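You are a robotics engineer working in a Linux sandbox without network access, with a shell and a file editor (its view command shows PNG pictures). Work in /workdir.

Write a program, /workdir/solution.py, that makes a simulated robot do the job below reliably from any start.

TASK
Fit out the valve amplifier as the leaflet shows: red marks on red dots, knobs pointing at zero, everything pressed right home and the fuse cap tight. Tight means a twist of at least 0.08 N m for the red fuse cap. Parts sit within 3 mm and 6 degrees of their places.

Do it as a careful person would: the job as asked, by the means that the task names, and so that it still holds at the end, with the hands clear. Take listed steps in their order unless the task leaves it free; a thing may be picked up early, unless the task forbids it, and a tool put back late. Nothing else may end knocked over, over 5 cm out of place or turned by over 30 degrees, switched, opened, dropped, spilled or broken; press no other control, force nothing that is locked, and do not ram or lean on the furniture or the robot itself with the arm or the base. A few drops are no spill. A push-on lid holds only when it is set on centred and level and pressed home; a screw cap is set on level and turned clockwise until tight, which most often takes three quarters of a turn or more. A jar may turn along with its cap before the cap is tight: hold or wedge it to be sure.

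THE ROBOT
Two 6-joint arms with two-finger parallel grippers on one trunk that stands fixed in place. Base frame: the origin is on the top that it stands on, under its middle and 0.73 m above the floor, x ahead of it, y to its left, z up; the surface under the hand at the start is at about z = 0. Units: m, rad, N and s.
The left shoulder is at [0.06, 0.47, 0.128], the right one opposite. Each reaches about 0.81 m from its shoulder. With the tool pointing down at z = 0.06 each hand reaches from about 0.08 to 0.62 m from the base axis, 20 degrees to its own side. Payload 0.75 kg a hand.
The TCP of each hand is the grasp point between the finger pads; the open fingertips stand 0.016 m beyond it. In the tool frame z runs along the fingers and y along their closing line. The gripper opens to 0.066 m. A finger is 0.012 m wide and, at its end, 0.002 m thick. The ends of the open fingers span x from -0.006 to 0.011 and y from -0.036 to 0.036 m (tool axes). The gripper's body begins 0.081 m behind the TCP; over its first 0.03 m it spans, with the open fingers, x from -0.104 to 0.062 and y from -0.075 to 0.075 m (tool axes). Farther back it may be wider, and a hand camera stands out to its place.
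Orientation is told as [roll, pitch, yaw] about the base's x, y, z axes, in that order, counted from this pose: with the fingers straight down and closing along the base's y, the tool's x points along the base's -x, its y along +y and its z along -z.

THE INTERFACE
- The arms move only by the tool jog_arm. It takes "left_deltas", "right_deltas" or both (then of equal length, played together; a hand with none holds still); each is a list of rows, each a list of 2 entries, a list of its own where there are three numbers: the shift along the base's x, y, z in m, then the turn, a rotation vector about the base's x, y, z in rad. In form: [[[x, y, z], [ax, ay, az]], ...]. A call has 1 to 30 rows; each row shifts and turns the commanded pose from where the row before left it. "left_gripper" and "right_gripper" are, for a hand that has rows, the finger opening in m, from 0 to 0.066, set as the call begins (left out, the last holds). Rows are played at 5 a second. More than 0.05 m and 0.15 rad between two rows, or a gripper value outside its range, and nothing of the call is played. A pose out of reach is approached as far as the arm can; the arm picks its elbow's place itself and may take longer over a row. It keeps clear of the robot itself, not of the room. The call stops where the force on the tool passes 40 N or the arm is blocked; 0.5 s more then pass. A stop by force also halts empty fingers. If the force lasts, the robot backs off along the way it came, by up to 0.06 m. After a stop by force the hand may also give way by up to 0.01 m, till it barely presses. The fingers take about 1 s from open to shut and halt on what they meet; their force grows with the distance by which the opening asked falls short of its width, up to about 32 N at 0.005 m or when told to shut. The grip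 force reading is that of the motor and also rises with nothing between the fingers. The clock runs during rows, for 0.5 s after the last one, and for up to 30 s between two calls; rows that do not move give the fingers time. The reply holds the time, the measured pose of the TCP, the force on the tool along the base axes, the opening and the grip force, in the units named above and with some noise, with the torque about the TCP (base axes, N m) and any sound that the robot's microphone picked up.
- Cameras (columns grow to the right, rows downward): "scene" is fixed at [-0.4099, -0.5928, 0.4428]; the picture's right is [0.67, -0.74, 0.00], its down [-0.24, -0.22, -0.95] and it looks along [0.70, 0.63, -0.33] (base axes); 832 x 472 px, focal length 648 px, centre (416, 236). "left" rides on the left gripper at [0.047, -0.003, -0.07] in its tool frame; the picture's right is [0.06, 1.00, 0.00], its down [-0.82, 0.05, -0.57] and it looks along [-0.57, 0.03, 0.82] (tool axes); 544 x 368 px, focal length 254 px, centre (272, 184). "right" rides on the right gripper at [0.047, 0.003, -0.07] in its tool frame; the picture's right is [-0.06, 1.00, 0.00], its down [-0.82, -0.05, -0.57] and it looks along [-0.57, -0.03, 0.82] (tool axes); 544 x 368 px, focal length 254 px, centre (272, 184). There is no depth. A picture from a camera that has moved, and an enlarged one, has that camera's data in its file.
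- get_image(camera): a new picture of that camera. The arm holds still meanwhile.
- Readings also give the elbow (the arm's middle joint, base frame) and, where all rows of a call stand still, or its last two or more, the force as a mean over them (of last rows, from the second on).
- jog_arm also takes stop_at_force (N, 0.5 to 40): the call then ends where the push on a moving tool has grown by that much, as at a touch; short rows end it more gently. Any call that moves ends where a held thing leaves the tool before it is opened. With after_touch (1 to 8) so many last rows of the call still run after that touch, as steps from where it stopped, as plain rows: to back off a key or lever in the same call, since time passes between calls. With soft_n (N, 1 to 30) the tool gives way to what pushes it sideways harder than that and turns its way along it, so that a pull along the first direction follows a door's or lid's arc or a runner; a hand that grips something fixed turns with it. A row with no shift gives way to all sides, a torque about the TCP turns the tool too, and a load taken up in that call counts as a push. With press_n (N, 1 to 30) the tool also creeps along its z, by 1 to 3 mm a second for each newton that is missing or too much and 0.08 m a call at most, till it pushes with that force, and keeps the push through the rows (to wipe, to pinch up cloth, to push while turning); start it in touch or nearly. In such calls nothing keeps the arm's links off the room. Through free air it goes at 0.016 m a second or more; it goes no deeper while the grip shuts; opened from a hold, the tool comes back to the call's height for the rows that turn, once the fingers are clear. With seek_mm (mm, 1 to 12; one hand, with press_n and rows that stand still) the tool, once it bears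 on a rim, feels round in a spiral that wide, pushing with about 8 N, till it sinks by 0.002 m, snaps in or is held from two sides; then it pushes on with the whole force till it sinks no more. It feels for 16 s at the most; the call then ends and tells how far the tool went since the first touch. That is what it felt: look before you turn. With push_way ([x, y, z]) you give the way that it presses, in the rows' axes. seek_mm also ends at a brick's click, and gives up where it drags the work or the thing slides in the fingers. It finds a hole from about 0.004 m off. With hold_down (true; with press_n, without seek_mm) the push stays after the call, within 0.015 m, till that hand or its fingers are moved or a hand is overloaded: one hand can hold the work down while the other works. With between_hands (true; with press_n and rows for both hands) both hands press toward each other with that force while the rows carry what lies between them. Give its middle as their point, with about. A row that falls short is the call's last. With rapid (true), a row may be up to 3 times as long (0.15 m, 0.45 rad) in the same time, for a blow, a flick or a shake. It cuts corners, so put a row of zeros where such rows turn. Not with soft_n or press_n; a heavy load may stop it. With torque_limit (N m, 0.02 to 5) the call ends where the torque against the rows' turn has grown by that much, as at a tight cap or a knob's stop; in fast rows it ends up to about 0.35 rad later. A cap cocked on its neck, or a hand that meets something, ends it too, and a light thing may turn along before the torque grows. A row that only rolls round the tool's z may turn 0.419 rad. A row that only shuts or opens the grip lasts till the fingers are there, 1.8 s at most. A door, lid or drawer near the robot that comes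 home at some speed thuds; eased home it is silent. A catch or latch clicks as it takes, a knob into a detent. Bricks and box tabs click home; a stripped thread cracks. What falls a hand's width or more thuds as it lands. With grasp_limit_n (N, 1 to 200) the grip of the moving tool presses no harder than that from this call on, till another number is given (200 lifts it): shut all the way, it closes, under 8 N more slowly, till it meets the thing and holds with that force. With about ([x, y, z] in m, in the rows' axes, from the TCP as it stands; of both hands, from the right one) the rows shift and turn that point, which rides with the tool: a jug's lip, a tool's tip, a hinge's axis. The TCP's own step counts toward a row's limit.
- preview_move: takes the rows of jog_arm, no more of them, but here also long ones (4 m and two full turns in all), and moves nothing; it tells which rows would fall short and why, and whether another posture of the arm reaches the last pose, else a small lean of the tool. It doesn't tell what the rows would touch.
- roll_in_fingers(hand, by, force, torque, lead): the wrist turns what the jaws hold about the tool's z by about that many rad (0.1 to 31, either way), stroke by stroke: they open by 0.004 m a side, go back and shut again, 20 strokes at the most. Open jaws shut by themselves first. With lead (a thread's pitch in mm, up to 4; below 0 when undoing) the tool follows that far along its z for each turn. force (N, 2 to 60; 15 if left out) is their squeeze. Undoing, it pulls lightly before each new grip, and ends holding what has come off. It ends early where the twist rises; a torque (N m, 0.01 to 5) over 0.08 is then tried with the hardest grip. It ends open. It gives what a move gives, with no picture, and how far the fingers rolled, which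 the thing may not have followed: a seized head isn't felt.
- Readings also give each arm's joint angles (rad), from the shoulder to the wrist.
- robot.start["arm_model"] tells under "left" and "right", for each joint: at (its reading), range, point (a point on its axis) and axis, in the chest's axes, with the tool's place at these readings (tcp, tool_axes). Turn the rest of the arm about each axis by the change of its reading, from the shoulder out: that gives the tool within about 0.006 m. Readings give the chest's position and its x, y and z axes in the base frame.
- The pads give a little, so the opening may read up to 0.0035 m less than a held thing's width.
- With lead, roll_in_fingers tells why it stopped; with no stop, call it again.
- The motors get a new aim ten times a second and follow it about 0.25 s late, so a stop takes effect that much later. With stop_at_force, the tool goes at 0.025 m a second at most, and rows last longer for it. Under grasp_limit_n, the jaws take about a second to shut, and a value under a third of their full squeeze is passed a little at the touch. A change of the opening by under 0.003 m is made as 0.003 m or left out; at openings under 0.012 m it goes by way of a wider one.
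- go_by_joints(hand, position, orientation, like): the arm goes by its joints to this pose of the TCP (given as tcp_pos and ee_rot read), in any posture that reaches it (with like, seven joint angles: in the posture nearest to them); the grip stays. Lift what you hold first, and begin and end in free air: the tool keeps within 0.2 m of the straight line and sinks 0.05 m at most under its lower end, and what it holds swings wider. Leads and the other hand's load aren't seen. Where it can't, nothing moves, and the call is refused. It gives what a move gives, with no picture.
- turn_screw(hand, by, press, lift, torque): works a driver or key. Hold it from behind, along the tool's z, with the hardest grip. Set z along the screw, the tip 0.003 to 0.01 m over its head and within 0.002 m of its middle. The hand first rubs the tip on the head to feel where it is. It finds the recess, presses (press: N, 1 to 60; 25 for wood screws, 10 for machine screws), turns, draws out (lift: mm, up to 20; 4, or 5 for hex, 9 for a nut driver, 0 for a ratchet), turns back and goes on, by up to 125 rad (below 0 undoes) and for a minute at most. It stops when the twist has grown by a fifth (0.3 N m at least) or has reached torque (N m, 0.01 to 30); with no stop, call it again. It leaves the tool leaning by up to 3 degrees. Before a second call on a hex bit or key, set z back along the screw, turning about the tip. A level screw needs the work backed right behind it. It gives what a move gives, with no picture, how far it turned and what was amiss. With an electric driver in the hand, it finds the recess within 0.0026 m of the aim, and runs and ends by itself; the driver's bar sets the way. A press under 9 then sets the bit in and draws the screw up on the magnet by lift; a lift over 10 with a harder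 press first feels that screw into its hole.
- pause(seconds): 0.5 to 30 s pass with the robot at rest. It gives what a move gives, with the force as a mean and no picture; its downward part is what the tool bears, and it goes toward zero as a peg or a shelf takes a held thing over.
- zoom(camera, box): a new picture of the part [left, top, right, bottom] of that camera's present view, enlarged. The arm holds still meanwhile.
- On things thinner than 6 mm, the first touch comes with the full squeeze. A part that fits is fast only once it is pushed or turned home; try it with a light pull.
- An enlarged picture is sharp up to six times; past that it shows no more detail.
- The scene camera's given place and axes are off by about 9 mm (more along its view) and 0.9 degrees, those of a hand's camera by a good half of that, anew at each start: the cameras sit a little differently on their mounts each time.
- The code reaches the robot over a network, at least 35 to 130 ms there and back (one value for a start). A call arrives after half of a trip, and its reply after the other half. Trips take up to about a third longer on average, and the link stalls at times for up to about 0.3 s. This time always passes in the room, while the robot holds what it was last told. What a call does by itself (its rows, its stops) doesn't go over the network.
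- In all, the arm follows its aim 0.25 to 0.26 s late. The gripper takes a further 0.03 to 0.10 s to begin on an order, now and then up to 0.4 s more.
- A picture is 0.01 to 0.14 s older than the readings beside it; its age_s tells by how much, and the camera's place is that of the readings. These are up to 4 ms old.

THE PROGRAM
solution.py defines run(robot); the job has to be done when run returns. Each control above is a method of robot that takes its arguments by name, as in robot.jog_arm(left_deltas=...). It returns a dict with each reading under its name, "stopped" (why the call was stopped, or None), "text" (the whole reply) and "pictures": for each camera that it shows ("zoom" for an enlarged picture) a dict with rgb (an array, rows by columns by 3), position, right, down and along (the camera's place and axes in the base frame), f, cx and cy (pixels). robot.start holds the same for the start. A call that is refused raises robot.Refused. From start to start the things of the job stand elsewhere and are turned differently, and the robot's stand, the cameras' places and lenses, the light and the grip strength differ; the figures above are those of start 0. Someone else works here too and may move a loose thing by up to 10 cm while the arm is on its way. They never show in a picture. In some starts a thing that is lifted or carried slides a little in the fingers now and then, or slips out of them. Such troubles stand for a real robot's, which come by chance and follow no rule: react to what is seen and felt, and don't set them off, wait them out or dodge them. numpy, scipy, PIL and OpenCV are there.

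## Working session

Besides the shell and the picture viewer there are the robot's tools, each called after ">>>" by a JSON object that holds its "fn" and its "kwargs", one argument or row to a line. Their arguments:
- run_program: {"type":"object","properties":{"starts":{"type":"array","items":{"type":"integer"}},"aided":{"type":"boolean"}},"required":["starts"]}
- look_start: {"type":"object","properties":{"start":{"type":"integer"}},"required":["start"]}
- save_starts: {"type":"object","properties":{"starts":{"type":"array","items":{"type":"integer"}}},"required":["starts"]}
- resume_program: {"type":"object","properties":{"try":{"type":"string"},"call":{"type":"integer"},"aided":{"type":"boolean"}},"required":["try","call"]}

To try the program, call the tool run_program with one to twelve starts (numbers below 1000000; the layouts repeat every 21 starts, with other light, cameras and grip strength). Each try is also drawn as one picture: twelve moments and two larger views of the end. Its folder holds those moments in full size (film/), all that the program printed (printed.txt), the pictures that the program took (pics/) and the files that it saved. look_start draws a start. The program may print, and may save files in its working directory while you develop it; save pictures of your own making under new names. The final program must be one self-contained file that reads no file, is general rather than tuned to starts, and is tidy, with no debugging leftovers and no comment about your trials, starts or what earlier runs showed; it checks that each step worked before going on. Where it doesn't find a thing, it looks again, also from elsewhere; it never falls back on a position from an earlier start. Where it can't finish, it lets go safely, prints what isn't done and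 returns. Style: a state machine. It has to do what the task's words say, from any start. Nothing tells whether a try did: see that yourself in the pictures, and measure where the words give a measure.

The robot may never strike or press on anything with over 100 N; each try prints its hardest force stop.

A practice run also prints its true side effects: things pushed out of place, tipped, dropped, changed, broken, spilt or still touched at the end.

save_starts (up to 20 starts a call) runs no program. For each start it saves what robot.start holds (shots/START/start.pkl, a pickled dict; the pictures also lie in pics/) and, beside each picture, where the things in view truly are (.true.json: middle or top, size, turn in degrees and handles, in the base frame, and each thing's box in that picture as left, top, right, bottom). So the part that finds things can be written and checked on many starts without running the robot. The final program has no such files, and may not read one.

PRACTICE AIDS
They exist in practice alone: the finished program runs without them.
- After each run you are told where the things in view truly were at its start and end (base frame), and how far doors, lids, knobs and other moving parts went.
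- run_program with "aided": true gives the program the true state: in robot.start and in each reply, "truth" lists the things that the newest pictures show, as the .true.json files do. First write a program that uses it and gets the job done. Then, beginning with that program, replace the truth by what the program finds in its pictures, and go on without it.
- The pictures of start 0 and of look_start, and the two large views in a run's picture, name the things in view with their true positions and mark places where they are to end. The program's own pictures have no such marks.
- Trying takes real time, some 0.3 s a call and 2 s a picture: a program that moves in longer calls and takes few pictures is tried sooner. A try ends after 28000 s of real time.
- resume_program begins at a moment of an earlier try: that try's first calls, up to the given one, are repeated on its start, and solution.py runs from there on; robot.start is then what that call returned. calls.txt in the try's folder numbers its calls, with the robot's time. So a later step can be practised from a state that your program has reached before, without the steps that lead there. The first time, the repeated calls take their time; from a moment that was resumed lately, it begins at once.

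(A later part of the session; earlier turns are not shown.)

```bash
cd /workdir && cat src/40_space.py src/50_view.py src/52_chassis.py src/54_shapes.py
```

```text
# ------------------------------------------------------------------------------------------------
# Free space. The robot is a set of balls, everything else a set of boxes and cylinders.
# ------------------------------------------------------------------------------------------------

# Balls as x, y, z and radius in the tool's frame; a finger's y counts from its pad.
FINGER_BALLS = MM * np.array([
    [-1.5, 1, 14, 2.5], [6.5, 1, 14, 2.5], [-2, 2.5, 6, 4], [7, 2.5, 6, 4], [-5, 5.5, -5, 6], [9, 5.5, -5, 6],
    [-9, 9.5, -18, 9], [12, 9.5, -18, 9], [-13, 13, -33, 12], [15, 13, -33, 12],
    [-16, 17, -50, 14], [18, 17, -50, 14], [0, 20, -64, 16]])
HAND_BALLS = MM * np.array(
    [[x, y, -99, 22] for x in (-7, 9) for y in (-58, -30, 0, 30, 58)]
    + [[-93, y, -98, 15] for y in (-14, 14)]
    + [[51, 0, -73, 12], [35, 0, -80, 12], [-45, 0, -115, 24], [-82, -14, -123, 30], [-82, 14, -123, 30],
       [0, 0, -135, 36], [0, 0, -170, 42], [0, 0, -205, 50]])
FOREARM_BALLS = MM * np.array([[0, 0, z, 38] for z in (0, 50, 100, 150, 200, 250)])


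@dataclass
class Solid:
    """A box about the middle of its pose or, if round, a cylinder along its z."""
    pose: np.ndarray
    half: tuple
    round: bool = False

    def distance(self, points):
        local = np.abs((points - place(self.pose)) @ self.pose[:3, :3])
        if self.round:
            excess = np.stack([np.hypot(local[..., 0], local[..., 1]) - self.half[0],
                               local[..., 2] - self.half[2]], -1)
        else:
            excess = local - self.half
        return length(np.maximum(excess, 0)) + np.minimum(excess.max(-1), 0)

    def at(self, pose):
        return Solid(pose @ self.pose, self.half, self.round)

    @property
    def corners(self):
        x, y, z = self.half
        return moved(self.pose, lathe([(-z, x), (z, x)], sides=12) if self.round else brick((-x, x), (-y, y), (-z, z)))

    def balls(self):
        """Small balls that stand for the solid when it is carried."""
        points = np.stack(grid(*(np.linspace(-half, half, int(half / 0.02) + 2) for half in self.half)), -1)
        if self.round:
            points[:, :2] *= self.half[0] / np.maximum(length(points[:, :2]), self.half[0])[:, None]
        return np.column_stack([moved(self.pose, points), np.full(len(points), 3 * MM)])


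def box(low, high):
    low, high = np.array(low, float), np.array(high, float)
    return Solid(shift((low + high) / 2), tuple((high - low) / 2))


def cylinder(radius, bottom, top, x=0.0, y=0.0):
    return Solid(shift([x, y, (bottom + top) / 2]), (radius, radius, (top - bottom) / 2), True)


def rod(start, end, radius):
    way = np.subtract(end, start)
    pose = shift(start) @ turn("z", np.arctan2(way[1], way[0])) @ turn("y", np.arctan2(length(way[:2]), way[2]))
    return cylinder(radius, 0, length(way)).at(pose)


TABLE = box([-2, -2, -1], [2, 2, 0])
ROBOT_BODY = [cylinder(0.055, 0, 0.09), rod([0, 0, 0.05], [-0.22, 0, 0.75], 0.035),
              *(cylinder(radius, 0, top, *shoulder_of(side)[:2]) for side in SIDES.values()
                for radius, top in ((0.113, 0.095), (0.06, 0.2)))]
WORK_LIMITS = [box([0.70, -2, 0], [2, 2, 2]), box([-2, 0.62, 0], [2, 2, 2])]


def gripper_balls(gap):
    finger = FINGER_BALLS + [0, gap / 2, 0, 0]
    return np.vstack([finger, finger * [1, -1, 1, 1], HAND_BALLS])


def placed_balls(poses, balls):
    return moved(poses, balls[:, :3]), balls[:, 3]


def clearance(centres, radii, solids):
    """The least distance between balls (... x n x 3) and solids."""
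    least = np.full(centres.shape[:-2], np.inf)
    flat = centres.reshape(-1, *centres.shape[-2:])
    if not len(flat):
        return least
    low, high = flat.min(0), flat.max(0)
    middles, reach = (low + high) / 2, length(high - low) / 2 + radii + 0.05
    for solid in solids:
        near = solid.distance(middles) < reach
        if near.any():
            least = np.minimum(least, (solid.distance(centres[..., near, :]) - radii[near]).min(-1))
    return np.minimum(least, 0.05)


def arm_clearance(arm, joints, solids, gap, load=None):
    """The least distance of an arm, and of the balls of its load, from the solids."""
    frames = link_poses(arm.side, joints)
    balls = gripper_balls(gap) if load is None else np.vstack([gripper_balls(gap), load])
    groups = [placed_balls(frames[6], balls), placed_balls(frames[2], FOREARM_BALLS)]
    centres, radii = zip(*groups)
    return clearance(np.concatenate(centres, -2), np.concatenate(radii), solids)


def arm_solids(arm, joints):
    """An arm as an obstacle for the other one."""
    frames = link_poses(arm.side, joints)
    hand = [box([-0.03, -0.08, -0.125], [0.035, 0.08, -0.07]), box([-0.11, -0.04, -0.155], [0, 0.04, -0.095]),
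            box([0.02, -0.015, -0.09], [0.065, 0.015, -0.06]), cylinder(0.05, -0.24, -0.11),
            box([-0.025, -arm.gap / 2 - 0.032, -0.07], [0.027, arm.gap / 2 + 0.032, -0.02]),
            box([-0.014, -arm.gap / 2 - 0.016, -0.02], [0.017, arm.gap / 2 + 0.016, 0.016])]
    return ([solid.at(frames[6]) for solid in hand]
            + [rod(place(frames[1]), place(frames[2]), 0.07), rod(place(frames[2]), place(frames[3]), 0.045)])


def sampled(path, step=0.03):
    legs = [np.linspace(a, b, int(np.abs(b - a).max() / step) + 2) for a, b in zip(path, path[1:])]
    return np.vstack(legs)


def travel(first, last):
    """A measure of the time between two postures."""
    return length((last - first) * [1.5, 1.5, 1.2, 0.7, 0.8, 0.6])


def drawn_in(joints, share):
    """The posture with the wrist drawn up and toward the shoulder, the hand leaning as before."""
    change = share * (np.array([-0.45, 1.5]) - joints[1:3])
    return joints + [0, change[0], change[1], 0, -change.sum() * np.cos(joints[3]), 0]


def explore(arm, start, goal, free, random):
    """A free joint path found by growing a tree from each end, or None."""
    trees = [[start]], [[goal]]
    for attempt in range(400):
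        own, other = trees[attempt % 2], trees[1 - attempt % 2]
        scatter = random.normal(size=6) * [0.3, 0.2, 0.25, 0.6, 0.4, 0.8] * random.uniform(0.1, 1.2) ** 2
        aim = arm.within_range(drawn_in(own[random.integers(len(own))][-1], random.uniform(0, 0.8) ** 2) + scatter)
        branch, meeting = (min(tree, key=lambda twig: travel(twig[-1], aim)) for tree in (own, other))
        if free([branch[-1], aim]):
            own.append([*branch, aim])
            if free([aim, meeting[-1]]):
                path = (own[-1] + meeting[::-1])[::-1 if attempt % 2 else 1]
                for index in range(len(path) - 2, 0, -1):
                    if free([path[index - 1], path[index + 1]]):
                        del path[index]
    return None


def routes(arm, goal, solids, gap, load, random):
    """Yields free joint paths from where the arm is to the goal, each with the pace that suits it."""
    start = arm.joints
    ends = arm_clearance(arm, np.array([start, goal]), solids, gap, load) - 1.5 * MM

    def free(path):
        joints = sampled(path)
        needed = np.minimum(ends[0] + 2 * margin * travel(start, joints), ends[1] + 2 * margin * travel(goal, joints))
        return all(np.all(arm_clearance(arm, joints[::step], solids, gap, load) >= np.minimum(needed[::step], margin))
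                   for step in (6, 1))

    options = [[]] + [[drawn_in((start + goal) / 2, share)] for share in (0.3, 0.6, 1.0)]
    options += [[drawn_in(start, a), drawn_in(goal, b)] for a in (0.2, 0.5, 1.0) for b in (0.2, 0.5, 1.0)]
    paths = sorted((np.array([start, *arm.within_range(np.reshape(option, (-1, 6))), goal]) for option in options),
                   key=lambda path: travel(path[:-1], path[1:]).sum())
    for margin, pace in ((0.02, 1.0), (0.009, 0.4)):
        yield from ((path[1:], pace) for path in itertools.islice(filter(free, paths), 2))
        path = explore(arm, start, goal, free, random)
        if path is not None:
            yield path[1:], 0.6 * pace
# ------------------------------------------------------------------------------------------------
# Pictures
# ------------------------------------------------------------------------------------------------

# The corners of a finger as x, y (from its pad) and z in the tool's frame.
FINGER_OUTLINE = MM * np.array([
    [x, y, z] for z, xs, ys in ((17, (-6, 10), (-1.5, 4)), (-10, (-14, 17), (-1, 15)), (-55, (-25, 30), (0, 32)))
    for x in xs for y in ys])


def finger_corners(tool, opening):
    """For each finger the points that enclose it."""
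    return [moved(tool, (FINGER_OUTLINE + [0, opening / 2, 0]) * [1, side, 1]) for side in (1, -1)]


class View:
    """A hand camera's picture, the pose of that camera, and where the picture is of use."""

    def __init__(self, picture, arm):
        self.rgb = picture["rgb"].astype(np.float32)
        self.focal = picture["f"]
        self.centre = np.array([picture["cx"], picture["cy"]]) - 0.5
        self.size = np.array(self.rgb.shape[1::-1])
        self.arm, self.motors, self.opening = arm, arm.read_joints(), arm.opening
        self.tool = arm.tool
        self.pose = self.tool @ arm.mount
        self.smoothed = {}
        self.free = np.ones(self.rgb.shape[:2], np.uint8)
        self.blot(finger_corners(self.tool, self.opening))

    def blot(self, bodies):
        """Leaves out what the bodies, each given by its corners, cover."""
        self.free = self.free.copy()
        for corners in bodies:
            if ((corners - place(self.pose)) @ self.pose[:3, 2]).max() > 0.02:
                pixels = np.clip(self.project(corners), -2e4, 2e4)
                cv2.fillConvexPoly(self.free, cv2.convexHull(np.round(pixels).astype(np.int32)), 0)
        self.inner = cv2.erode(self.free, np.ones((7, 7), np.uint8), borderValue=0)

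    def without(self, bodies):
        view = copy.copy(self)
        view.blot(bodies)
        return view

    def taken_from(self, pose):
        view = copy.copy(self)
        view.pose = pose
        return view

    def project(self, points, pose=None):
        """Where points lie in the picture; the pose, if given, is the camera's in their frame."""
        pose = self.pose if pose is None else pose
        local = (np.asarray(points) - place(pose)) @ pose[:3, :3]
        return self.centre + self.focal * local[..., :2] / np.maximum(local[..., 2:], 1e-3)

    def rays(self, pixels):
        flat = (np.asarray(pixels, float) - self.centre) / self.focal
        return np.concatenate([flat, np.ones_like(flat[..., :1])], -1) @ self.pose[:3, :3].T

    def on_level(self, pixels, height):
        """The points at a height that lie behind the pixels."""
        rays = self.rays(pixels)
        return place(self.pose) + rays * (height - self.pose[2, 3]) / np.minimum(rays[..., 2:], -1e-3)

    def shows(self, pixels):
        return sample(self.free, pixels, cv2.INTER_NEAREST) > 0

    def shows_well(self, pixels):
        return sample(self.inner, pixels, cv2.INTER_NEAREST) > 0

    def logs(self, blur):
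        """The logarithms of the colours, blurred by about so many pixels."""
        level = round(2 * np.log2(max(blur, 0.6)))
        if level not in self.smoothed:
            self.smoothed[level] = np.log(cv2.GaussianBlur(self.rgb, (0, 0), 2 ** (level / 2)) + 12)
        return self.smoothed[level]


def sample(image, pixels, method=cv2.INTER_LINEAR):
    """The image's values at the pixels (... x 2), zero outside it."""
    flat = np.asarray(pixels, np.float32).reshape(-1, 2)
    count = len(flat)
    padded = np.zeros((count // 1024 + 1, 1024, 2), np.float32)
    padded.reshape(-1, 2)[:count] = np.clip(flat, -10, 1e4)
    values = cv2.remap(image, padded, None, method).reshape(-1, *image.shape[2:])[:count]
    return values.reshape(np.shape(pixels)[:-1] + image.shape[2:])


def plane(xs, ys, z):
    """The points of a level raster, rows by columns."""
    x, y = np.meshgrid(xs, ys)
    return np.stack([x, y, np.full_like(x, z)], -1)


def peak_offset(before, at, after):
    """Where between its neighbours a sampled peak lies."""
    return np.clip(0.5 * (before - after) / np.minimum(before - 2 * at + after, -1e-9), -1, 1)
# ------------------------------------------------------------------------------------------------
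# The chassis. Its frame lies on the table under its middle, x along it and y toward its back.
# ------------------------------------------------------------------------------------------------

PLATE = 0.048
SOCKET_TOP = PLATE + 3 * MM
VALVE_SOCKETS = MM * np.array([[-104, 26], [-56, 26], [-4, 26]])
CAPACITOR_SOCKET = MM * np.array([56, 38])
VALVE_PINS = MM * np.array([[0, 9.75], [-8, 0], [8, 0], [0, -6.5]])
CAPACITOR_PINS = MM * np.array([[-7, 4], [7, 4], [0, -8.5]])
PINS_MIDDLE = MM * np.array([0, 1, 0])
JACKS = MM * np.array([[-130, 54], [-130, -2], [24, 54], [24, -2]])
SHAFTS = MM * np.array([[-80, -46], [-10, -46]])
FUSE_HOLDER = MM * np.array([112, -42])
CHASSIS_SOLIDS = [box([-0.152, -0.077, 0], [0.152, 0.077, PLATE + MM]), box([0.08, 0.0, 0], [0.14, 0.07, 0.096])]
# How far the chassis may seem off the table, and tilted, before and after the arms are calibrated.
UNCALIBRATED, CALIBRATED = (0.03, 0.08), (1.5 * MM, 0.005)

# Round marks on the plate: radius, half width of the patch in quarter radii, weights of R, G and B.
SPOT_KINDS = {"hole": (1.9 * MM, 7, (-1, 0, 0)), "red": (2.6 * MM, 6, (1, -1, 0)),
              "jack": (2.2 * MM, 5, (-1, 0, 0)), "dot": (0.9 * MM, 8, (1, 0, 0)),
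              "socket": (17 * MM, 6, (1, 0, 0))}
SPOTS = ([("hole", (*(socket + pin), SOCKET_TOP)) for socket in VALVE_SOCKETS for pin in VALVE_PINS]
         + [("hole", (*(CAPACITOR_SOCKET + pin), SOCKET_TOP)) for pin in CAPACITOR_PINS]
         + [("red", (x, y - 20 * MM, PLATE)) for x, y in (*VALVE_SOCKETS, CAPACITOR_SOCKET)]
         + [("jack", (x, y, PLATE + MM)) for x, y in JACKS]
         + [("dot", (x + 21 * MM * np.cos(angle), y + 21 * MM * np.sin(angle), PLATE))
            for x, y in SHAFTS for angle in DEG * (240 - 30 * np.arange(10))])
SPOT_PLACES = np.array([point for _, point in SPOTS])


def find_spot(view, channel, camera, kind, point, reach):
    """The pixel of a round mark within reach of the point, or None."""
    radius, half, _ = SPOT_KINDS[kind]
    step = radius / 4
    count = int(reach / step) + half + 1
    steps = np.arange(-count, count + 1) * step
    pixels = view.project(plane(steps, steps, 0.0) + point, camera)
    if not view.shows(pixels[count, count]):
        return None
    patch = sample(channel, pixels)
    rows, columns = np.mgrid[-half:half + 1, -half:half + 1]
    disc = cv2.GaussianBlur(np.clip(4.5 - np.hypot(rows, columns), 0, 1).astype(np.float32), (0, 0), 1.0)
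    likeness = cv2.matchTemplate(patch, disc, cv2.TM_CCOEFF_NORMED)
    contrast = cv2.matchTemplate(patch, disc, cv2.TM_CCOEFF) / (disc.var() * disc.size)
    inner = np.where(contrast > 12, likeness, 0)[1:-1, 1:-1]
    row, column = np.add(np.unravel_index(inner.argmax(), inner.shape), 1)
    if inner.max() < 0.72:
        return None
    offset = np.array([column + peak_offset(*likeness[row, column - 1:column + 2]),
                       row + peak_offset(*likeness[row - 1:row + 2, column])]) + half - count
    return view.project(point + np.append(offset * step, 0), camera)


def fit_chassis(view, chassis, points, pixels, noise, doubt):
    """Fits the chassis to the pixels; doubt is how far it may seem off the table or tilted."""
    seen_from = inverse(chassis) @ view.pose
    centre = shift(points.mean(0))

    def correction(x):
        return centre @ motion(x) @ inverse(centre)

    def misses(x):
        errors = (view.project(moved(correction(x), points), seen_from) - pixels) / noise
        errors /= (1 + (errors ** 2).sum(1, keepdims=True) / 4) ** 0.35
        pose = chassis @ correction(x)
        return np.concatenate([errors.ravel(), [place(pose, place(centre))[2] - centre[2, 3]] / doubt[:1],
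                               pose[:2, 2] / doubt[1]])

    chassis = chassis @ correction(least_squares(misses, np.zeros(6), x_scale=0.01, method="lm").x)
    return chassis, length(view.project(moved(chassis, points)) - pixels)


def track_chassis(view, chassis, doubt, reaches=(4 * MM, 2 * MM, 1 * MM)):
    """The chassis pose near the given one that the marks show, and which marks were seen."""
    channels = {kind: view.rgb @ np.float32(weights) for kind, (_, _, weights) in SPOT_KINDS.items()}
    pixel_size = length(place(view.pose) - place(chassis, UP * PLATE)) / view.focal
    noise = max(0.3, 0.15 * MM / pixel_size)
    for reach in reaches:
        camera = inverse(chassis) @ view.pose
        found = [(index, find_spot(view, channels[kind], camera, kind, SPOT_PLACES[index], reach))
                 for index, (kind, _) in enumerate(SPOTS)]
        found = [(index, pixel) for index, pixel in found if pixel is not None]
        if len(found) < 4:
            return chassis, np.array([], int)
        indices, pixels = map(np.array, zip(*found))
        chassis, errors = fit_chassis(view, chassis, SPOT_PLACES[indices], pixels,
                                      max(noise, reach / pixel_size / 5), np.array(doubt))
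    return chassis, indices[errors < 3 * noise]


def chassis_pattern(cell):
    """How green, and how white, the chassis looks from above."""
    points = plane(np.arange(-0.165, 0.165, cell), np.arange(-0.09, 0.09, cell), 0.0)[..., :2]

    def patch(middle, half):
        return (np.abs(points - middle) < half).all(-1)

    white = np.any([patch(socket, 17 * MM) for socket in (*VALVE_SOCKETS, CAPACITOR_SOCKET)], 0)
    green = patch([0, 0], [0.14, 0.075]) & ~white & ~patch([0.11, 0.035], [0.028, 0.035])
    return np.float32(np.stack([green, white], -1)), points[0, 0]


def guess_chassis(view, scales):
    """Rough chassis poses, the likeliest first."""
    cell = 4 * MM
    pattern, corner = chassis_pattern(cell)
    smooth = cv2.GaussianBlur(view.rgb, (0, 0), max(0.5, view.focal * cell / view.pose[2, 3] / 2))
    red, green, blue = np.moveaxis(smooth + 8, -1, 0)
    greenness = np.clip((np.minimum(green, blue) / red - 1.1) / 0.25, 0, 1)
    whiteness = np.clip(smooth.min(-1) / np.median(smooth[view.free > 0]) - 1.2, 0, 0.8)
    looks = np.float32(np.stack([greenness, whiteness], -1) * view.free[..., None])
    cells = np.arange(-100, 100)
    guesses = []
    for yaw, scale in itertools.product(circle(90), scales):
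        frame = on_table(0.36, 0, yaw, PLATE)
        points = moved(frame, plane(cells * cell * scale, cells * cell * scale, 0.0))
        _, score, _, at = cv2.minMaxLoc(cv2.matchTemplate(sample(looks, view.project(points)), pattern,
                                                          cv2.TM_CCOEFF_NORMED))
        guesses.append((score, yaw, scale, place(frame, [*(((cells[0] + np.array(at)) * cell - corner) * scale), 0])))
    chosen = []
    for score, yaw, scale, middle in sorted(guesses, key=lambda guess: -guess[0])[:40]:
        if all(abs(wrapped(yaw - heading(other))) > 7 * DEG for other in chosen):
            middle = place(view.pose) + (middle - place(view.pose)) / scale
            chosen.append(shift(middle - UP * PLATE) @ turn("z", yaw))
    return chosen[:3] + [chosen[0] @ turn("z", np.pi)]


def onto_sockets(view, chassis, doubt):
    """Draws a rough pose onto the white sockets, as far as they are still bare."""
    red = cv2.GaussianBlur(view.rgb[..., 0], (0, 0), 3 * MM * view.focal / length(place(view.pose) - place(chassis)))
    points = np.array([[x, y, SOCKET_TOP] for x, y in (*VALVE_SOCKETS, CAPACITOR_SOCKET)])
    found = [(point, find_spot(view, red, inverse(chassis) @ view.pose, "socket", point, 14 * MM)) for point in points]
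    found = [(point, pixel) for point, pixel in found if pixel is not None]
    if len(found) < 3:
        return chassis
    return fit_chassis(view, chassis, *map(np.array, zip(*found)), 1.5, np.array(doubt))[0]


def search_chassis(view, doubt, expected=None):
    """The chassis where it is expected or anywhere in the picture: its pose and the marks that were seen."""
    reaches = 5 * MM, 5 * MM, 3 * MM, 2 * MM, MM
    best = (None, []) if expected is None else track_chassis(view, expected, doubt, reaches)
    if len(best[1]) < 24:
        for guess in guess_chassis(view, (1.0,) if doubt is CALIBRATED else (0.92, 1.0, 1.08)):
            found = track_chassis(view, onto_sockets(view, guess, doubt), doubt, reaches)
            best = max(best, found, key=lambda entry: len(entry[1]))
            if len(best[1]) >= 24:
                break
    return best
# ------------------------------------------------------------------------------------------------
# What the things look like. Each is a set of convex pieces, sizes in mm. A part's frame has z up
# and its mark toward -y, and its origin in the face that it sits on when it is home.
# ------------------------------------------------------------------------------------------------

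# How a piece differs from what is round it, as weights of log R, G and B; None: in any way.
LOOKS = {"dark": (0.0, -0.5, -0.5), "bright": (0.4, 0.4, 0.2), "red": (0.7, -0.7, 0.0),
         "blue": (-0.7, 0.0, 0.7), "wood": (1.0, 0.0, -1.0), "cream": (1.1, 1.1, -1.7), "any": None}


class Piece:
    """A solid piece hides all behind it, a glass one only the solid pieces, a flat one nothing."""

    def __init__(self, corners, look, weight=1.0, make="solid"):
        self.corners, self.look, self.weight, self.make = MM * np.array(corners, float), look, weight, make
        if make != "flat":
            self.faces = np.unique(ConvexHull(self.corners).equations.round(6), axis=0)

    def hides(self, eye, points):
        """Whether the piece lies between the eye and each of the points."""
        start = self.faces[:, :3] @ eye + self.faces[:, 3] + 0.15 * MM
        slope = (points - eye) @ self.faces[:, :3].T
        share = -start / np.where(slope == 0, 1e-12, slope)
        return np.where(slope < 0, share, 0).max(1) < np.where(slope >= 0, share, 1).min(1).clip(max=1)


def pins(places, depth=16, radius=1.55):
    return [Piece(lathe([(-depth, 0.6), (1.1 - depth, radius), (0, radius)], *place / MM, sides=12), "any", 0.7)
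            for place in places]


def red_rib(radius, bottom, top):
    return Piece(brick((-1.7, 1.7), (-radius - 0.6, -radius + 0.2), (bottom, top)), "red", 3.0)


def mica(height):
    return Piece(lathe([(height - 0.35, 11), (height + 0.35, 11)]), "bright", 0.7, make="flat")


def glass(profile):
    return Piece(lathe(profile), "any", 0.4, "glass")


@dataclass(eq=False)
class Shape:
    """The body looks the same all round its z axis, if there are marks; the marks tell its turn."""
    body: list
    marks: list = field(default_factory=list)

    @property
    def pieces(self):
        return self.body + self.marks

    @cached_property
    def corners(self):
        return np.vstack([piece.corners for piece in self.pieces])

    @cached_property
    def middle(self):
        return (self.corners.min(0) + self.corners.max(0)) / 2


def knob_shape(radius):
    return Shape([Piece(lathe([(0, radius + 1.7), (2.5, radius + 1.7)]), "cream"),
                  Piece(lathe([(2.5, radius), (17.8, radius), (19, radius - 1.2)]), "cream", 0.7),
                  Piece(lathe([(19, radius - 1.2)]), "bright", make="flat")],
                 [Piece(brick((-0.8, 0.8), (-radius + 0.5, -1), (19, 19.15)), "dark", 3.0),
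                  Piece(brick((-0.8, 0.8), (-radius - 0.3, -radius), (3, 18)), "dark", 2.0)])


def guard_shape():
    feet = [(-77, -28), (77, -28), (77, 28), (-77, 28)]
    return Shape([Piece(rod((*foot, 0), (*foot, 104.5), 3.5).corners, "dark") for foot in feet]
                 + [Piece(rod((*a, z), (*b, z), 1.8).corners, "dark", 0.5) for a, b in zip(feet, feet[1:] + feet[:1])
                    for z in (26, 52, 78)]
                 + [Piece(brick((-81, 81), (-31.5, 31.5), (104.5, 106.5)), "dark"),
                    Piece(brick((-24, 24), (-6, 6), (118, 132)), "wood", 3.0)]
                 + [Piece(brick((x - 3, x + 3), (-23, 23), (106.5,)), "bright", 0.5, make="flat")
                    for x in np.arange(-5.5, 6) * 11.85]
                 + pins(MM * np.array(feet), 11, 2.0))


VALVE_BASE = Piece(lathe([(0, 14.8), (0.5, 15.3), (20, 15.3)]), "dark", 1.5)
SMALL_VALVE_SHAPE = Shape([VALVE_BASE, glass([(20, 14), (24, 14.5), (62, 14.5), (69, 11), (73, 3)]), mica(30.8), mica(54)],
                          [red_rib(15.3, 1.7, 13.3), *pins(VALVE_PINS)])
LARGE_VALVE_SHAPE = Shape([VALVE_BASE, glass([(20, 14.3), (47, 18.8), (55, 19.4), (64, 16.8), (72, 13)]),
                           glass([(72, 13), (81, 12.5), (88, 8), (90, 2)]), mica(31), mica(72)],
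                          [red_rib(15.3, 1.7, 13.3), *pins(VALVE_PINS)])
CAPACITOR_SHAPE = Shape([Piece(lathe([(0, 14.6), (0.8, 15.4), (14, 15.4)]), "dark"),
                         Piece(lathe([(14, 16.8), (60, 16.8), (62, 15)]), "blue")],
                        [red_rib(15.4, 1, 13), *pins(CAPACITOR_PINS)])
FUSE_SHAPE = Shape([Piece(lathe([(bottom, 3.15), (top, 3.15)], sides=16), "any")
                    for bottom, top in ((0, 6), (6, 26), (26, 32))])
CAP_SHAPE = Shape([Piece(lathe([(0, 10.8), (20.5, 10.8), (22, 9.5)]), "red")])
LARGE_KNOB_SHAPE, SMALL_KNOB_SHAPE, GUARD_SHAPE = knob_shape(15.8), knob_shape(10.8), guard_shape()

BLOCK_TOP, FUSE_BLOCK_TOP = 21 * MM, 16 * MM
BLOCK_HOLES = MM * np.array([[x, y, 21] for x in (-33, 33) for y in (-33, 33)])
VALVE_BLOCK_SHAPE = Shape([Piece(brick((-62, 62), (-62, 62), (0, 21)), "wood")]
                          + [Piece(lathe([(21, 12)], x, y), "dark", make="flat") for x, y, _ in BLOCK_HOLES / MM])
FUSE_BLOCK_SHAPE = Shape([Piece(brick((-20, 20), (-20, 20), (0, 16)), "wood"),
                          Piece(brick((-20, 20), (-20, 20), (16,)), "bright", make="flat")])
HOLDER_SHAPE = Shape([Piece(lathe([(0, 10), (5, 10)]), "dark"), Piece(lathe([(5, 6.5), (11, 6.5)]), "any")])
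LEAFLET_SHAPE = Shape([Piece([[x, y, z] for x in (-210, 210) for y, z in ((-96, 2), (96, 265))], "bright", make="flat")])
```

```bash
cd /workdir && cat src/56_fitting.py src/58_things.py src/60_looking.py
```

```text
# ------------------------------------------------------------------------------------------------
# Fitting a shape's outlines to the edges in pictures
# ------------------------------------------------------------------------------------------------

CLEAR_EDGE = 0.12


@dataclass
class Outline:
    """Points on the outlines of pieces: in the room, in the picture, and their outward normals."""
    points: np.ndarray
    pixels: np.ndarray
    normals: np.ndarray
    owners: np.ndarray


def outline(view, pieces, pose, spacing, hiders=None, floor=-1.0):
    """The outlines that the view can show of the pieces, but for what lies below the floor."""
    camera = inverse(pose) @ view.pose
    points, normals, owners = [], [], []
    for index, piece in enumerate(pieces):
        ring = cv2.convexHull(view.project(piece.corners, camera).astype(np.float32), returnPoints=False).ravel()
        ring = np.append(ring, ring[0])
        rays = (piece.corners[ring] - place(camera)) @ camera[:3, :3]
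        sides = np.cross(rays[1:], rays[:-1])
        run = np.concatenate([[0], np.cumsum(2 * length(sides) / length(rays[1:] + rays[:-1]) + 1e-9)])
        count = max(4, int(run[-1] / spacing))
        marks = (np.arange(count) + 0.5) * run[-1] / count
        side = np.searchsorted(run, marks) - 1
        share = ((marks - run[side]) / (run[side + 1] - run[side]))[:, None]
        points.append(piece.corners[ring[side]] * (1 - share) + piece.corners[ring[side + 1]] * share)
        normals.append(unit(sides[side, :2]))
        owners.append(np.full(count, index))
    points, normals, owners = np.vstack(points), np.vstack(normals), np.concatenate(owners)
    placed = moved(pose, points)
    pixels = view.project(placed)
    seen = view.shows(pixels) & (placed[:, 2] > floor)
    solid = np.array([piece.make == "solid" for piece in pieces])[owners]
    for piece in pieces if hiders is None else hiders:
        exposed = seen & solid if piece.make == "glass" else seen
        if piece.make != "flat" and exposed.any():
            seen[exposed] = ~piece.hides(place(camera), points[exposed])
    return Outline(placed[seen], pixels[seen], normals[seen], owners[seen])


def contrast(pieces, owners, drops):
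    """How well the changes of log colour from inside to outside (n x ... x 3) suit each piece's look."""
    weights = np.float32([LOOKS[piece.look] or (0, 0, 0) for piece in pieces])[owners]
    weights = weights.reshape(len(owners), *[1] * (drops.ndim - 2), 3)
    return np.where(weights.any(-1), (drops * weights).sum(-1), length(drops) * 0.7)


def edge_candidates(view, pieces, line, reach):
    """For each outline point the strongest few edges across it: their distances (m) and strengths."""
    scale = view.focal / np.maximum((line.points - place(view.pose)) @ view.pose[:3, 2], 0.02)
    step = max(0.7, np.median(scale) * reach / 14)
    count = max(int(np.median(scale) * reach / step), 1) + 4
    steps = np.arange(-count, count + 1) * step
    across = line.pixels[:, None] + steps[:, None] * line.normals[:, None]
    along = line.normals[:, None, ::-1] * [-1, 1] * np.maximum(1, 0.4 * MM * scale)[:, None, None]
    profile = sum(sample(view.logs(step * 0.7), across + k * along) for k in (-1, 0, 1)) / 3
    drops = (profile[:, :-4] + 2 * profile[:, 1:-3] - 2 * profile[:, 3:-1] - profile[:, 4:]) / 3
    response = contrast(pieces, line.owners, drops) * view.shows_well(across[:, 2:-2])
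    before, at, after = response[:, :-2], response[:, 1:-1], response[:, 2:]
    strength = np.where((at > before) & (at >= after) & (at > 0), at ** 2 / (at ** 2 + CLEAR_EDGE ** 2), 0)
    offsets = (steps[3:-3] + peak_offset(before, at, after) * step) / scale[:, None]
    best = np.argsort(-strength, 1)[:, :5]
    return np.take_along_axis(offsets, best, 1), np.take_along_axis(strength, best, 1), scale


@dataclass
class Fit:
    """A fitted pose; support tells for each piece what share of its outline lay on edges."""
    pose: np.ndarray
    score: float = 0.0
    support: np.ndarray = None
    amount: np.ndarray = None


def fit_outlines(views, pieces, pose, frame, doubt, reaches, floor=-1.0, start=None):
    """Fits the pieces to the views' edges.

    The pose is what is expected, within doubt (six numbers, in the frame); the search begins at
    start, or there, and reaches less far in each round.
    """
    x = np.zeros(6) if start is None else numbers(inverse(frame) @ start @ inverse(pose) @ frame)
    weights = np.array([piece.weight for piece in pieces])
    spacing = max(1.2 * MM, length(np.ptp(np.vstack([piece.corners for piece in pieces]), axis=0)) / 60)
    for reach in reaches:
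        current = frame @ motion(x)
        rows = []
        for view in views:
            line = outline(view, pieces, current @ inverse(frame) @ pose, spacing, floor=floor)
            if len(line.owners) >= 4:
                offsets, strengths, scale = edge_candidates(view, pieces, line, reach)
                local = moved(inverse(current), line.points)
                nudged = [view.project(moved(frame @ motion(x + 1e-5 * nudge), local)) for nudge in np.eye(6)]
                slopes = np.einsum("knd,nd->nk", nudged - line.pixels, line.normals) / 1e-5 / scale[:, None]
                rows.append((offsets, strengths, slopes, line.owners, np.maximum(0.2 * MM, 0.6 / scale)))
        if not rows:
            return Fit(pose, 0.0, np.zeros(len(pieces)), np.zeros(len(pieces)))
        offsets, strengths, slopes, owners, noise = map(np.concatenate, zip(*rows))
        change = np.zeros(6)
        for share in np.geomspace(1 / 2, 1 / 6, 8):
            blur = np.maximum(noise, reach * share)
            belief = strengths * np.exp(-0.5 * ((offsets - (slopes @ change)[:, None]) / blur[:, None]) ** 2)
            total = belief.sum(1) + 1e-9
            trust = 0.3 * weights[owners] * total / (total + 0.15) / blur ** 2
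            normal = slopes.T @ (slopes * trust[:, None]) + np.diag(1 / np.square(doubt))
            change = np.linalg.solve(normal, slopes.T @ (trust * (belief * offsets).sum(1) / total)
                                     - x / np.square(doubt))
        x = x + change
    misses = (offsets - (slopes @ change)[:, None]) / (1.6 * noise[:, None])
    hits = (strengths * np.exp(-0.5 * misses ** 2)).max(1)
    amount = np.bincount(owners, minlength=len(pieces)) * spacing
    support = np.bincount(owners, hits, len(pieces)) * spacing / (amount + 1e-9)
    score = (support * amount) @ weights / (amount @ weights)
    return Fit(frame @ motion(x) @ inverse(frame) @ pose, score, support, amount)


def scan_outline(view, pieces, poses, shifts, cell, hiders=None, floor=-1.0, spacing=None):
    """How strongly edges support each pose moved by each shift: poses by shifts, in metres of outline."""
    weights = np.array([piece.weight for piece in pieces])
    spacing = spacing or 1.5 * cell
    scale = view.focal / length(place(poses[0]) - place(view.pose))
    step = max(1.0, 0.7 * cell * scale)
    logs = view.logs(0.6 * step)
    scores = np.zeros((len(poses), len(shifts)))
    for index, pose in enumerate(poses):
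        line = outline(view, pieces, pose, spacing, hiders, floor)
        if len(line.owners):
            pixels = view.project(line.points[:, None] + shifts)
            normals = step * line.normals[:, None]
            drop = contrast(pieces, line.owners, sample(logs, pixels - normals) - sample(logs, pixels + normals))
            gain = drop * np.abs(drop) / (drop ** 2 + CLEAR_EDGE ** 2) * view.shows_well(pixels)
            scores[index] = spacing * weights[line.owners] @ (np.maximum(gain, -0.3) - 0.15)
    return scores


def best_turn(views, shape, pose, floor=-1.0, turns=circle(72)):
    """The pose turned about its own z so that the marks fit best."""
    poses = pose @ turn("z", turns)
    scores = sum(scan_outline(view, shape.marks, poses, np.zeros((1, 3)), 0.8 * MM, shape.pieces, floor)[:, 0]
                 for view in views)
    return poses[scores.argmax()]
# ------------------------------------------------------------------------------------------------
# The kinds of things, how they rest and how they are held
# ------------------------------------------------------------------------------------------------

@dataclass
class Stance:
    """A way to rest: the pose over the point of the table under the middle, and the turns that look unlike.

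    Below the floor the thing is hidden in a block. The odds are less than one for a rare stance.
    """
    pose: np.ndarray
    turns: np.ndarray
    floor: float
    odds: float


def stance(shape, leaning=0.0, turns=(0.0,), lowest=0.0, floor=-1.0, odds=1.0):
    pose = turn("x", leaning * DEG) @ shift(-shape.middle * UP)
    return Stance(shift(UP * (lowest - moved(pose, shape.corners)[:, 2].min())) @ pose, np.array(turns), floor, odds)


@dataclass
class Hold:
    """A grip across the z axis, in mm: its height, how far the TCP stands back, the thing's width.

    The fingertips stay above the lowest height.
    """
    height: float
    back: float
    width: float
    azimuth: float = 0.0
    cost: float = 0.0
    lowest: float = -99.0


@dataclass(eq=False)
class Kind:
    """A kind of thing.

    spot: the look and the radius of the patch by which it is noticed from afar
    depth: the way from its first touch at its place till it is home
    stop: the height over home at which the hand's push ends; below zero for a part that snaps in
    push: the most force that it gets on that way
    headroom: how far over its place it is brought first
    side_view: how far from its axis the holding hand's camera has to be to see it well
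    swing: how far it may swing between the pads from one look to the next
    sides: from how many sides round its z axis it can be gripped in the same way
    """
    name: str
    shape: Shape
    solids: list
    stances: list
    spot: tuple
    holds: list = field(default_factory=list)
    depth: float = 0.0
    stop: float = -3 * MM
    push: float = 0.0
    headroom: float = 0.03
    side_view: float = 1e-6
    swing: float = 0.1
    sides: int = 24

    @cached_property
    def balls(self):
        return np.vstack([solid.balls() for solid in self.solids])

    @cached_property
    def tips(self):
        """The lowest points of a part, which meet its place first."""
        corners = self.shape.corners
        return corners[corners[:, 2] < corners[:, 2].min() + 0.1 * MM]

    @cached_property
    def size(self):
        return length(np.ptp(self.shape.corners, axis=0))


def plug_in(name, shape, radius, top, leaning, look, holds):
    stances = [stance(shape, lowest=BLOCK_TOP - 16 * MM, floor=BLOCK_TOP - 0.5 * MM), stance(shape, leaning, circle(36))]
    holds = [Hold(height, back, width, cost=cost + (back / 13) ** 2 / 2, lowest=lowest)
             for height, width, cost, lowest in holds for back in (0, 6, 10)]
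    return Kind(name, shape, [cylinder(radius, 0, top), cylinder(0.011, -0.016, 0)], stances, (look, 0.02), holds,
                depth=16 * MM, push=29.0, side_view=0.06)


def knob(name, shape, radius):
    holds = [Hold(height, back, 2 * radius, cost=cost, lowest=3)
             for height, back, cost in ((12, 8, 0.0), (13, 10, 0.2), (15, 11, 0.5))]
    return Kind(name, shape, [cylinder(radius * MM, 0, 0.019)], [stance(shape)], ("bright", radius * MM), holds,
                depth=10 * MM, push=29.0, swing=0.05)


SMALL_VALVE = plug_in("small valve", SMALL_VALVE_SHAPE, 0.015, 0.073, 91, "dark",
                      [(40, 28, 0, 22), (53, 28, 0.2, 22), (61, 28, 1.5, 22)])
LARGE_VALVE = plug_in("large valve", LARGE_VALVE_SHAPE, 0.0194, 0.091, 86, "dark", [(54, 38.8, 0, 22), (10, 30.6, 2, -99)])
CAPACITOR = plug_in("capacitor", CAPACITOR_SHAPE, 0.0168, 0.062, 90, "blue", [(33, 33.6, 0, 12), (46, 33.6, 0.2, 12)])
FUSE = Kind("fuse", FUSE_SHAPE, [cylinder(3.2 * MM, 0, 0.032)],
            [stance(FUSE_SHAPE, lowest=5 * MM, floor=FUSE_BLOCK_TOP), stance(FUSE_SHAPE, 90, circle(36)[:18], odds=0.5)],
            ("bright", 0.005), [Hold(27, 11, 6.3)], depth=22 * MM, stop=9 * MM, push=5.0, side_view=0.08, swing=0.005)
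CAP = Kind("fuse cap", CAP_SHAPE, [cylinder(0.011, 0, 0.022)], [stance(CAP_SHAPE)], ("red", 0.011),
           [Hold(14, 6, 21.6)], depth=6 * MM, stop=MM, push=5.0, swing=0.02)
LARGE_KNOB, SMALL_KNOB = knob("large knob", LARGE_KNOB_SHAPE, 15.8), knob("small knob", SMALL_KNOB_SHAPE, 10.8)
GUARD = Kind("guard", GUARD_SHAPE, [box([-0.081, -0.032, -0.011], [0.081, 0.032, 0.1065]),
                                    box([-0.024, -0.006, 0.1065], [0.024, 0.006, 0.132])],
             [stance(GUARD_SHAPE, 0, circle(48)[:24]), stance(GUARD_SHAPE, 90, circle(48))], ("dark", 0.05),
             [Hold(125, 4, 12), Hold(125, 5, 48, 90 * DEG, cost=0.5)], depth=11 * MM, push=31.0, headroom=0.1, sides=2)
VALVE_BLOCK = Kind("valve block", VALVE_BLOCK_SHAPE, [box([-0.062, -0.062, 0], [0.062, 0.062, BLOCK_TOP])],
                   [stance(VALVE_BLOCK_SHAPE, 0, circle(48)[:12])], ("wood", 0.06))
FUSE_BLOCK = Kind("fuse block", FUSE_BLOCK_SHAPE, [box([-0.02, -0.02, 0], [0.02, 0.02, FUSE_BLOCK_TOP])],
                  [stance(FUSE_BLOCK_SHAPE, 0, circle(32)[:8])], ("wood", 0.02))
LEAFLET = Kind("leaflet", LEAFLET_SHAPE,
               [box([-0.215, -0.1, -0.01], [0.215, 0.1, 0.012]),
                box([-0.215, 0, -0.2], [0.215, 0.332, 0.005]).at(shift([0, -0.096, 0]) @ turn("x", 54 * DEG))],
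               [stance(LEAFLET_SHAPE, 0, DEG * np.arange(-110, -69, 2.0), 2 * MM)], ("bright", 0.1))
CAMERA_ON_TOOL = np.array([0.047, 0.0, -0.07])
FINGERTIP = MM * np.array([[-4, 0, 16], [9, 0, 16]])
PLUG_INS = SMALL_VALVE, LARGE_VALVE, CAPACITOR
LOOK_ALIKES = {SMALL_VALVE: LARGE_VALVE, LARGE_VALVE: SMALL_VALVE, SMALL_KNOB: LARGE_KNOB, LARGE_KNOB: SMALL_KNOB}


def holes_for(kind, things):
    """The mouths of the blocks' holes in which a kind of part can stand."""
    block, holes = (FUSE_BLOCK, [UP * FUSE_BLOCK_TOP]) if kind is FUSE else (VALVE_BLOCK, BLOCK_HOLES)
    return [hole for thing in things if thing.kind is block for hole in moved(flattened(thing.pose), holes)]


@dataclass(eq=False)
class Thing:
    """A thing in the room. It has a home, in the chassis frame, once it is fitted."""
    kind: Kind
    pose: np.ndarray
    home: np.ndarray = None
    turn_known: bool = True

    @property
    def middle(self):
        return place(self.pose, self.kind.shape.middle)

    @property
    def solids(self):
        return [solid.at(self.pose) for solid in self.kind.solids]

    @property
    def bodies(self):
        """The corners of each piece that can hide something."""
        return [moved(self.pose, piece.corners) for piece in self.kind.shape.body]


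@dataclass
class Step:
    """A part and its place in the chassis frame; the turns are those that will do there."""
    kind: Kind
    home: np.ndarray
    turns: np.ndarray = field(default_factory=lambda: np.zeros(1))

    @property
    def homes(self):
        return self.home @ turn("z", self.turns)


STEPS = [Step(SMALL_VALVE, shift([*VALVE_SOCKETS[0], SOCKET_TOP])),
         Step(SMALL_VALVE, shift([*VALVE_SOCKETS[1], SOCKET_TOP])),
         Step(LARGE_VALVE, shift([*VALVE_SOCKETS[2], SOCKET_TOP])),
         Step(CAPACITOR, shift([*CAPACITOR_SOCKET, SOCKET_TOP])),
         Step(FUSE, shift([*FUSE_HOLDER, PLATE - 11 * MM]), circle(24)),
         Step(CAP, shift([*FUSE_HOLDER, PLATE + 5 * MM]), circle(24)),
         Step(LARGE_KNOB, shift([*SHAFTS[0], PLATE + 2 * MM])),
         Step(SMALL_KNOB, shift([*SHAFTS[1], PLATE + 2 * MM])),
         Step(GUARD, shift([*JACKS.mean(0), PLATE + MM]), circle(2))]


@dataclass
class Grip:
    """The tool's pose in a thing's frame, the open fingers' least gap, the thing's width, and its place along the pads."""
    pose: np.ndarray
    gap: float
    cost: float
    width: float = 0.0
    back: float = 0.0
    lost: bool = False


def grips_at(kind, hold):
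    """The grips of a hold that keep the hand clear of the part.

    A grip costs more if it leans, or if the hand's camera would see the part only from its end.
    """
    tilt, gap = DEG * np.arange(-135, 136, 7.5), hold.width * MM + 0.009
    poses = shift(UP * hold.height * MM) @ pointing(hold.azimuth, tilt, 0) @ shift(-UP * hold.back * MM)
    costs = hold.cost + 0.6 * (tilt / (45 * DEG)) ** 2
    costs += 4 * np.maximum(1 - length(place(poses, CAMERA_ON_TOOL)[:, :2]) / kind.side_view, 0).clip(max=0.5)
    room = clearance(*placed_balls(poses, gripper_balls(gap + 0.008)), kind.solids)
    good = (room > 2 * MM) & (moved(poses, FINGERTIP)[..., 2].min(1) > hold.lowest * MM)
    return [Grip(pose, gap, cost, hold.width * MM, hold.back * MM) for pose, cost in zip(poses[good], costs[good])]


def rim_grips():
    """Grips on the edge of the guard's roof, by which it can be turned round while it lies on its side."""
    along, tilt, roll = grid([-0.03, 0, 0.03], DEG * np.arange(-45, 46, 15), circle(2))
    edges = shift(np.outer(along, [1, 0, 0]) + MM * np.array([0, 28, 105.5])) @ turn("x", -90 * DEG)
    costs = 2 + 30 * np.abs(along) + 0.6 * (tilt / (45 * DEG)) ** 2
    return [Grip(pose, 0.013, cost, 2 * MM, 8 * MM)
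            for pose, cost in zip(edges @ pointing(0, tilt, roll) @ shift(-UP * 8 * MM), costs)]


@cache
def grips_for(kind):
    """All grips on a kind of part: those from one side, then the same from each other side."""
    grips = [grip for hold in kind.holds for grip in grips_at(kind, hold)] + (rim_grips() if kind is GUARD else [])
    return [replace(grip, pose=side @ grip.pose) for side in turn("z", circle(kind.sides)) for grip in grips]


def presses_for(kind):
    """The poses in which the fingertips, nearly shut, bear on the top of a part."""
    azimuth, tilt, roll = grid(circle(8), DEG * np.array([0, 10, 20, 30]), circle(12))
    poses = shift(UP * kind.shape.corners[:, 2].max()) @ pointing(azimuth, tilt, roll) @ shift(-FINGERTIP.mean(0))
    return [Grip(pose, 4 * MM, (angle / (15 * DEG)) ** 2) for pose, angle in zip(poses, tilt)]
# ------------------------------------------------------------------------------------------------
# Where to look from, and finding out how the arms and cameras truly sit
# ------------------------------------------------------------------------------------------------

# Things are looked at this far above the picture's middle, where the fingers are not in the way.
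SIGHT_LINE = turn("x", 23 * DEG)


def vantages(arm, target, distances, tilts, azimuths=circle(12), rolls=circle(12)):
    """Postures in reach that look at the target, with the distance, tilt and azimuth of each."""
    distance, tilt, azimuth, roll = grid(distances, tilts, azimuths, rolls)
    cameras = (shift(target) @ pointing(azimuth, tilt, roll) @ shift(-distance[:, None] * UP)
               @ inverse(SIGHT_LINE))
    joints = arm.solve(cameras @ inverse(arm.mount), margin=0.06)
    good = np.isfinite(joints[:, 0])
    return joints[good], distance[good], tilt[good], azimuth[good]


def in_sight(arm, joints, points):
    """For each posture, which points show in the picture beside the open fingers."""
    local = moved(inverse(tool_pose(arm.side, joints) @ arm.mount), points)
    across, down = np.moveaxis(local[..., :2] / np.maximum(local[..., 2:], 1e-3), -1, 0)
    inside = (np.abs(across) < 0.98) & (np.abs(down) < 0.67)
    return inside & ((down < -0.24) | (np.abs(across - 0.04) < 0.26 + 0.3 * np.maximum(down, 0)))


def calibrate(arms, sightings, chassis):
    """Fits the joints' offsets and the cameras' mounts to sightings of the chassis.

    A sighting is a view and the camera's pose in the chassis frame. The chassis lies flat on the
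    table and stays put from one sighting to the next, but for a jump when someone moves it.
    Returns how far each sighting disagrees, in mm.
    """
    mounts = [arm.given_mount for arm in arms]
    owners = np.array([arms.index(view.arm) for view, _ in sightings])
    motors = np.array([view.motors for view, _ in sightings])
    seen = inverse(np.array([camera for _, camera in sightings])) @ shift(UP * PLATE)
    level = shift(UP * PLATE)
    weights = np.array([1, 1, 1, 0.25, 0.25, 0.25]) / MM
    spread = np.tile([0.05, 0.02, 0.02, 0.06, 0.04, 0.06, 0.004, 0.004, 0.008, 0.012, 0.012, 0.012], len(arms))

    def plates(x):
        poses = np.empty_like(seen)
        for index, (arm, own) in enumerate(zip(arms, x.reshape(-1, 12))):
            mine = owners == index
            poses[mine] = tool_pose(arm.side, motors[mine] + own[:6]) @ mounts[index] @ motion(own[6:]) @ seen[mine]
        return inverse(chassis @ level) @ poses

    def misses(x, scale):
        errors = numbers(plates(x)) * weights
        groups = [errors[:, 2:5]] + [(errors[step:] - errors[:-step])[:, [0, 1, 5]] / 2 for step in (1, 2, 3)]
        softened = [group / (1 + (group ** 2).sum(1, keepdims=True) / scale ** 2) ** 0.45 for group in groups]
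        return np.concatenate([group.ravel() / 0.4 for group in softened] + [x / spread])

    x = np.zeros(12 * len(arms))
    for scale in (30, 8, 3, 1.5):
        x = least_squares(misses, x, x_scale=spread, args=(scale,), method="lm").x
    for arm, mount, own in zip(arms, mounts, x.reshape(-1, 12)):
        arm.offsets, arm.mount = own[:6], mount @ motion(own[6:])
    return length((numbers(plates(x)) * weights)[:, 2:5])
```

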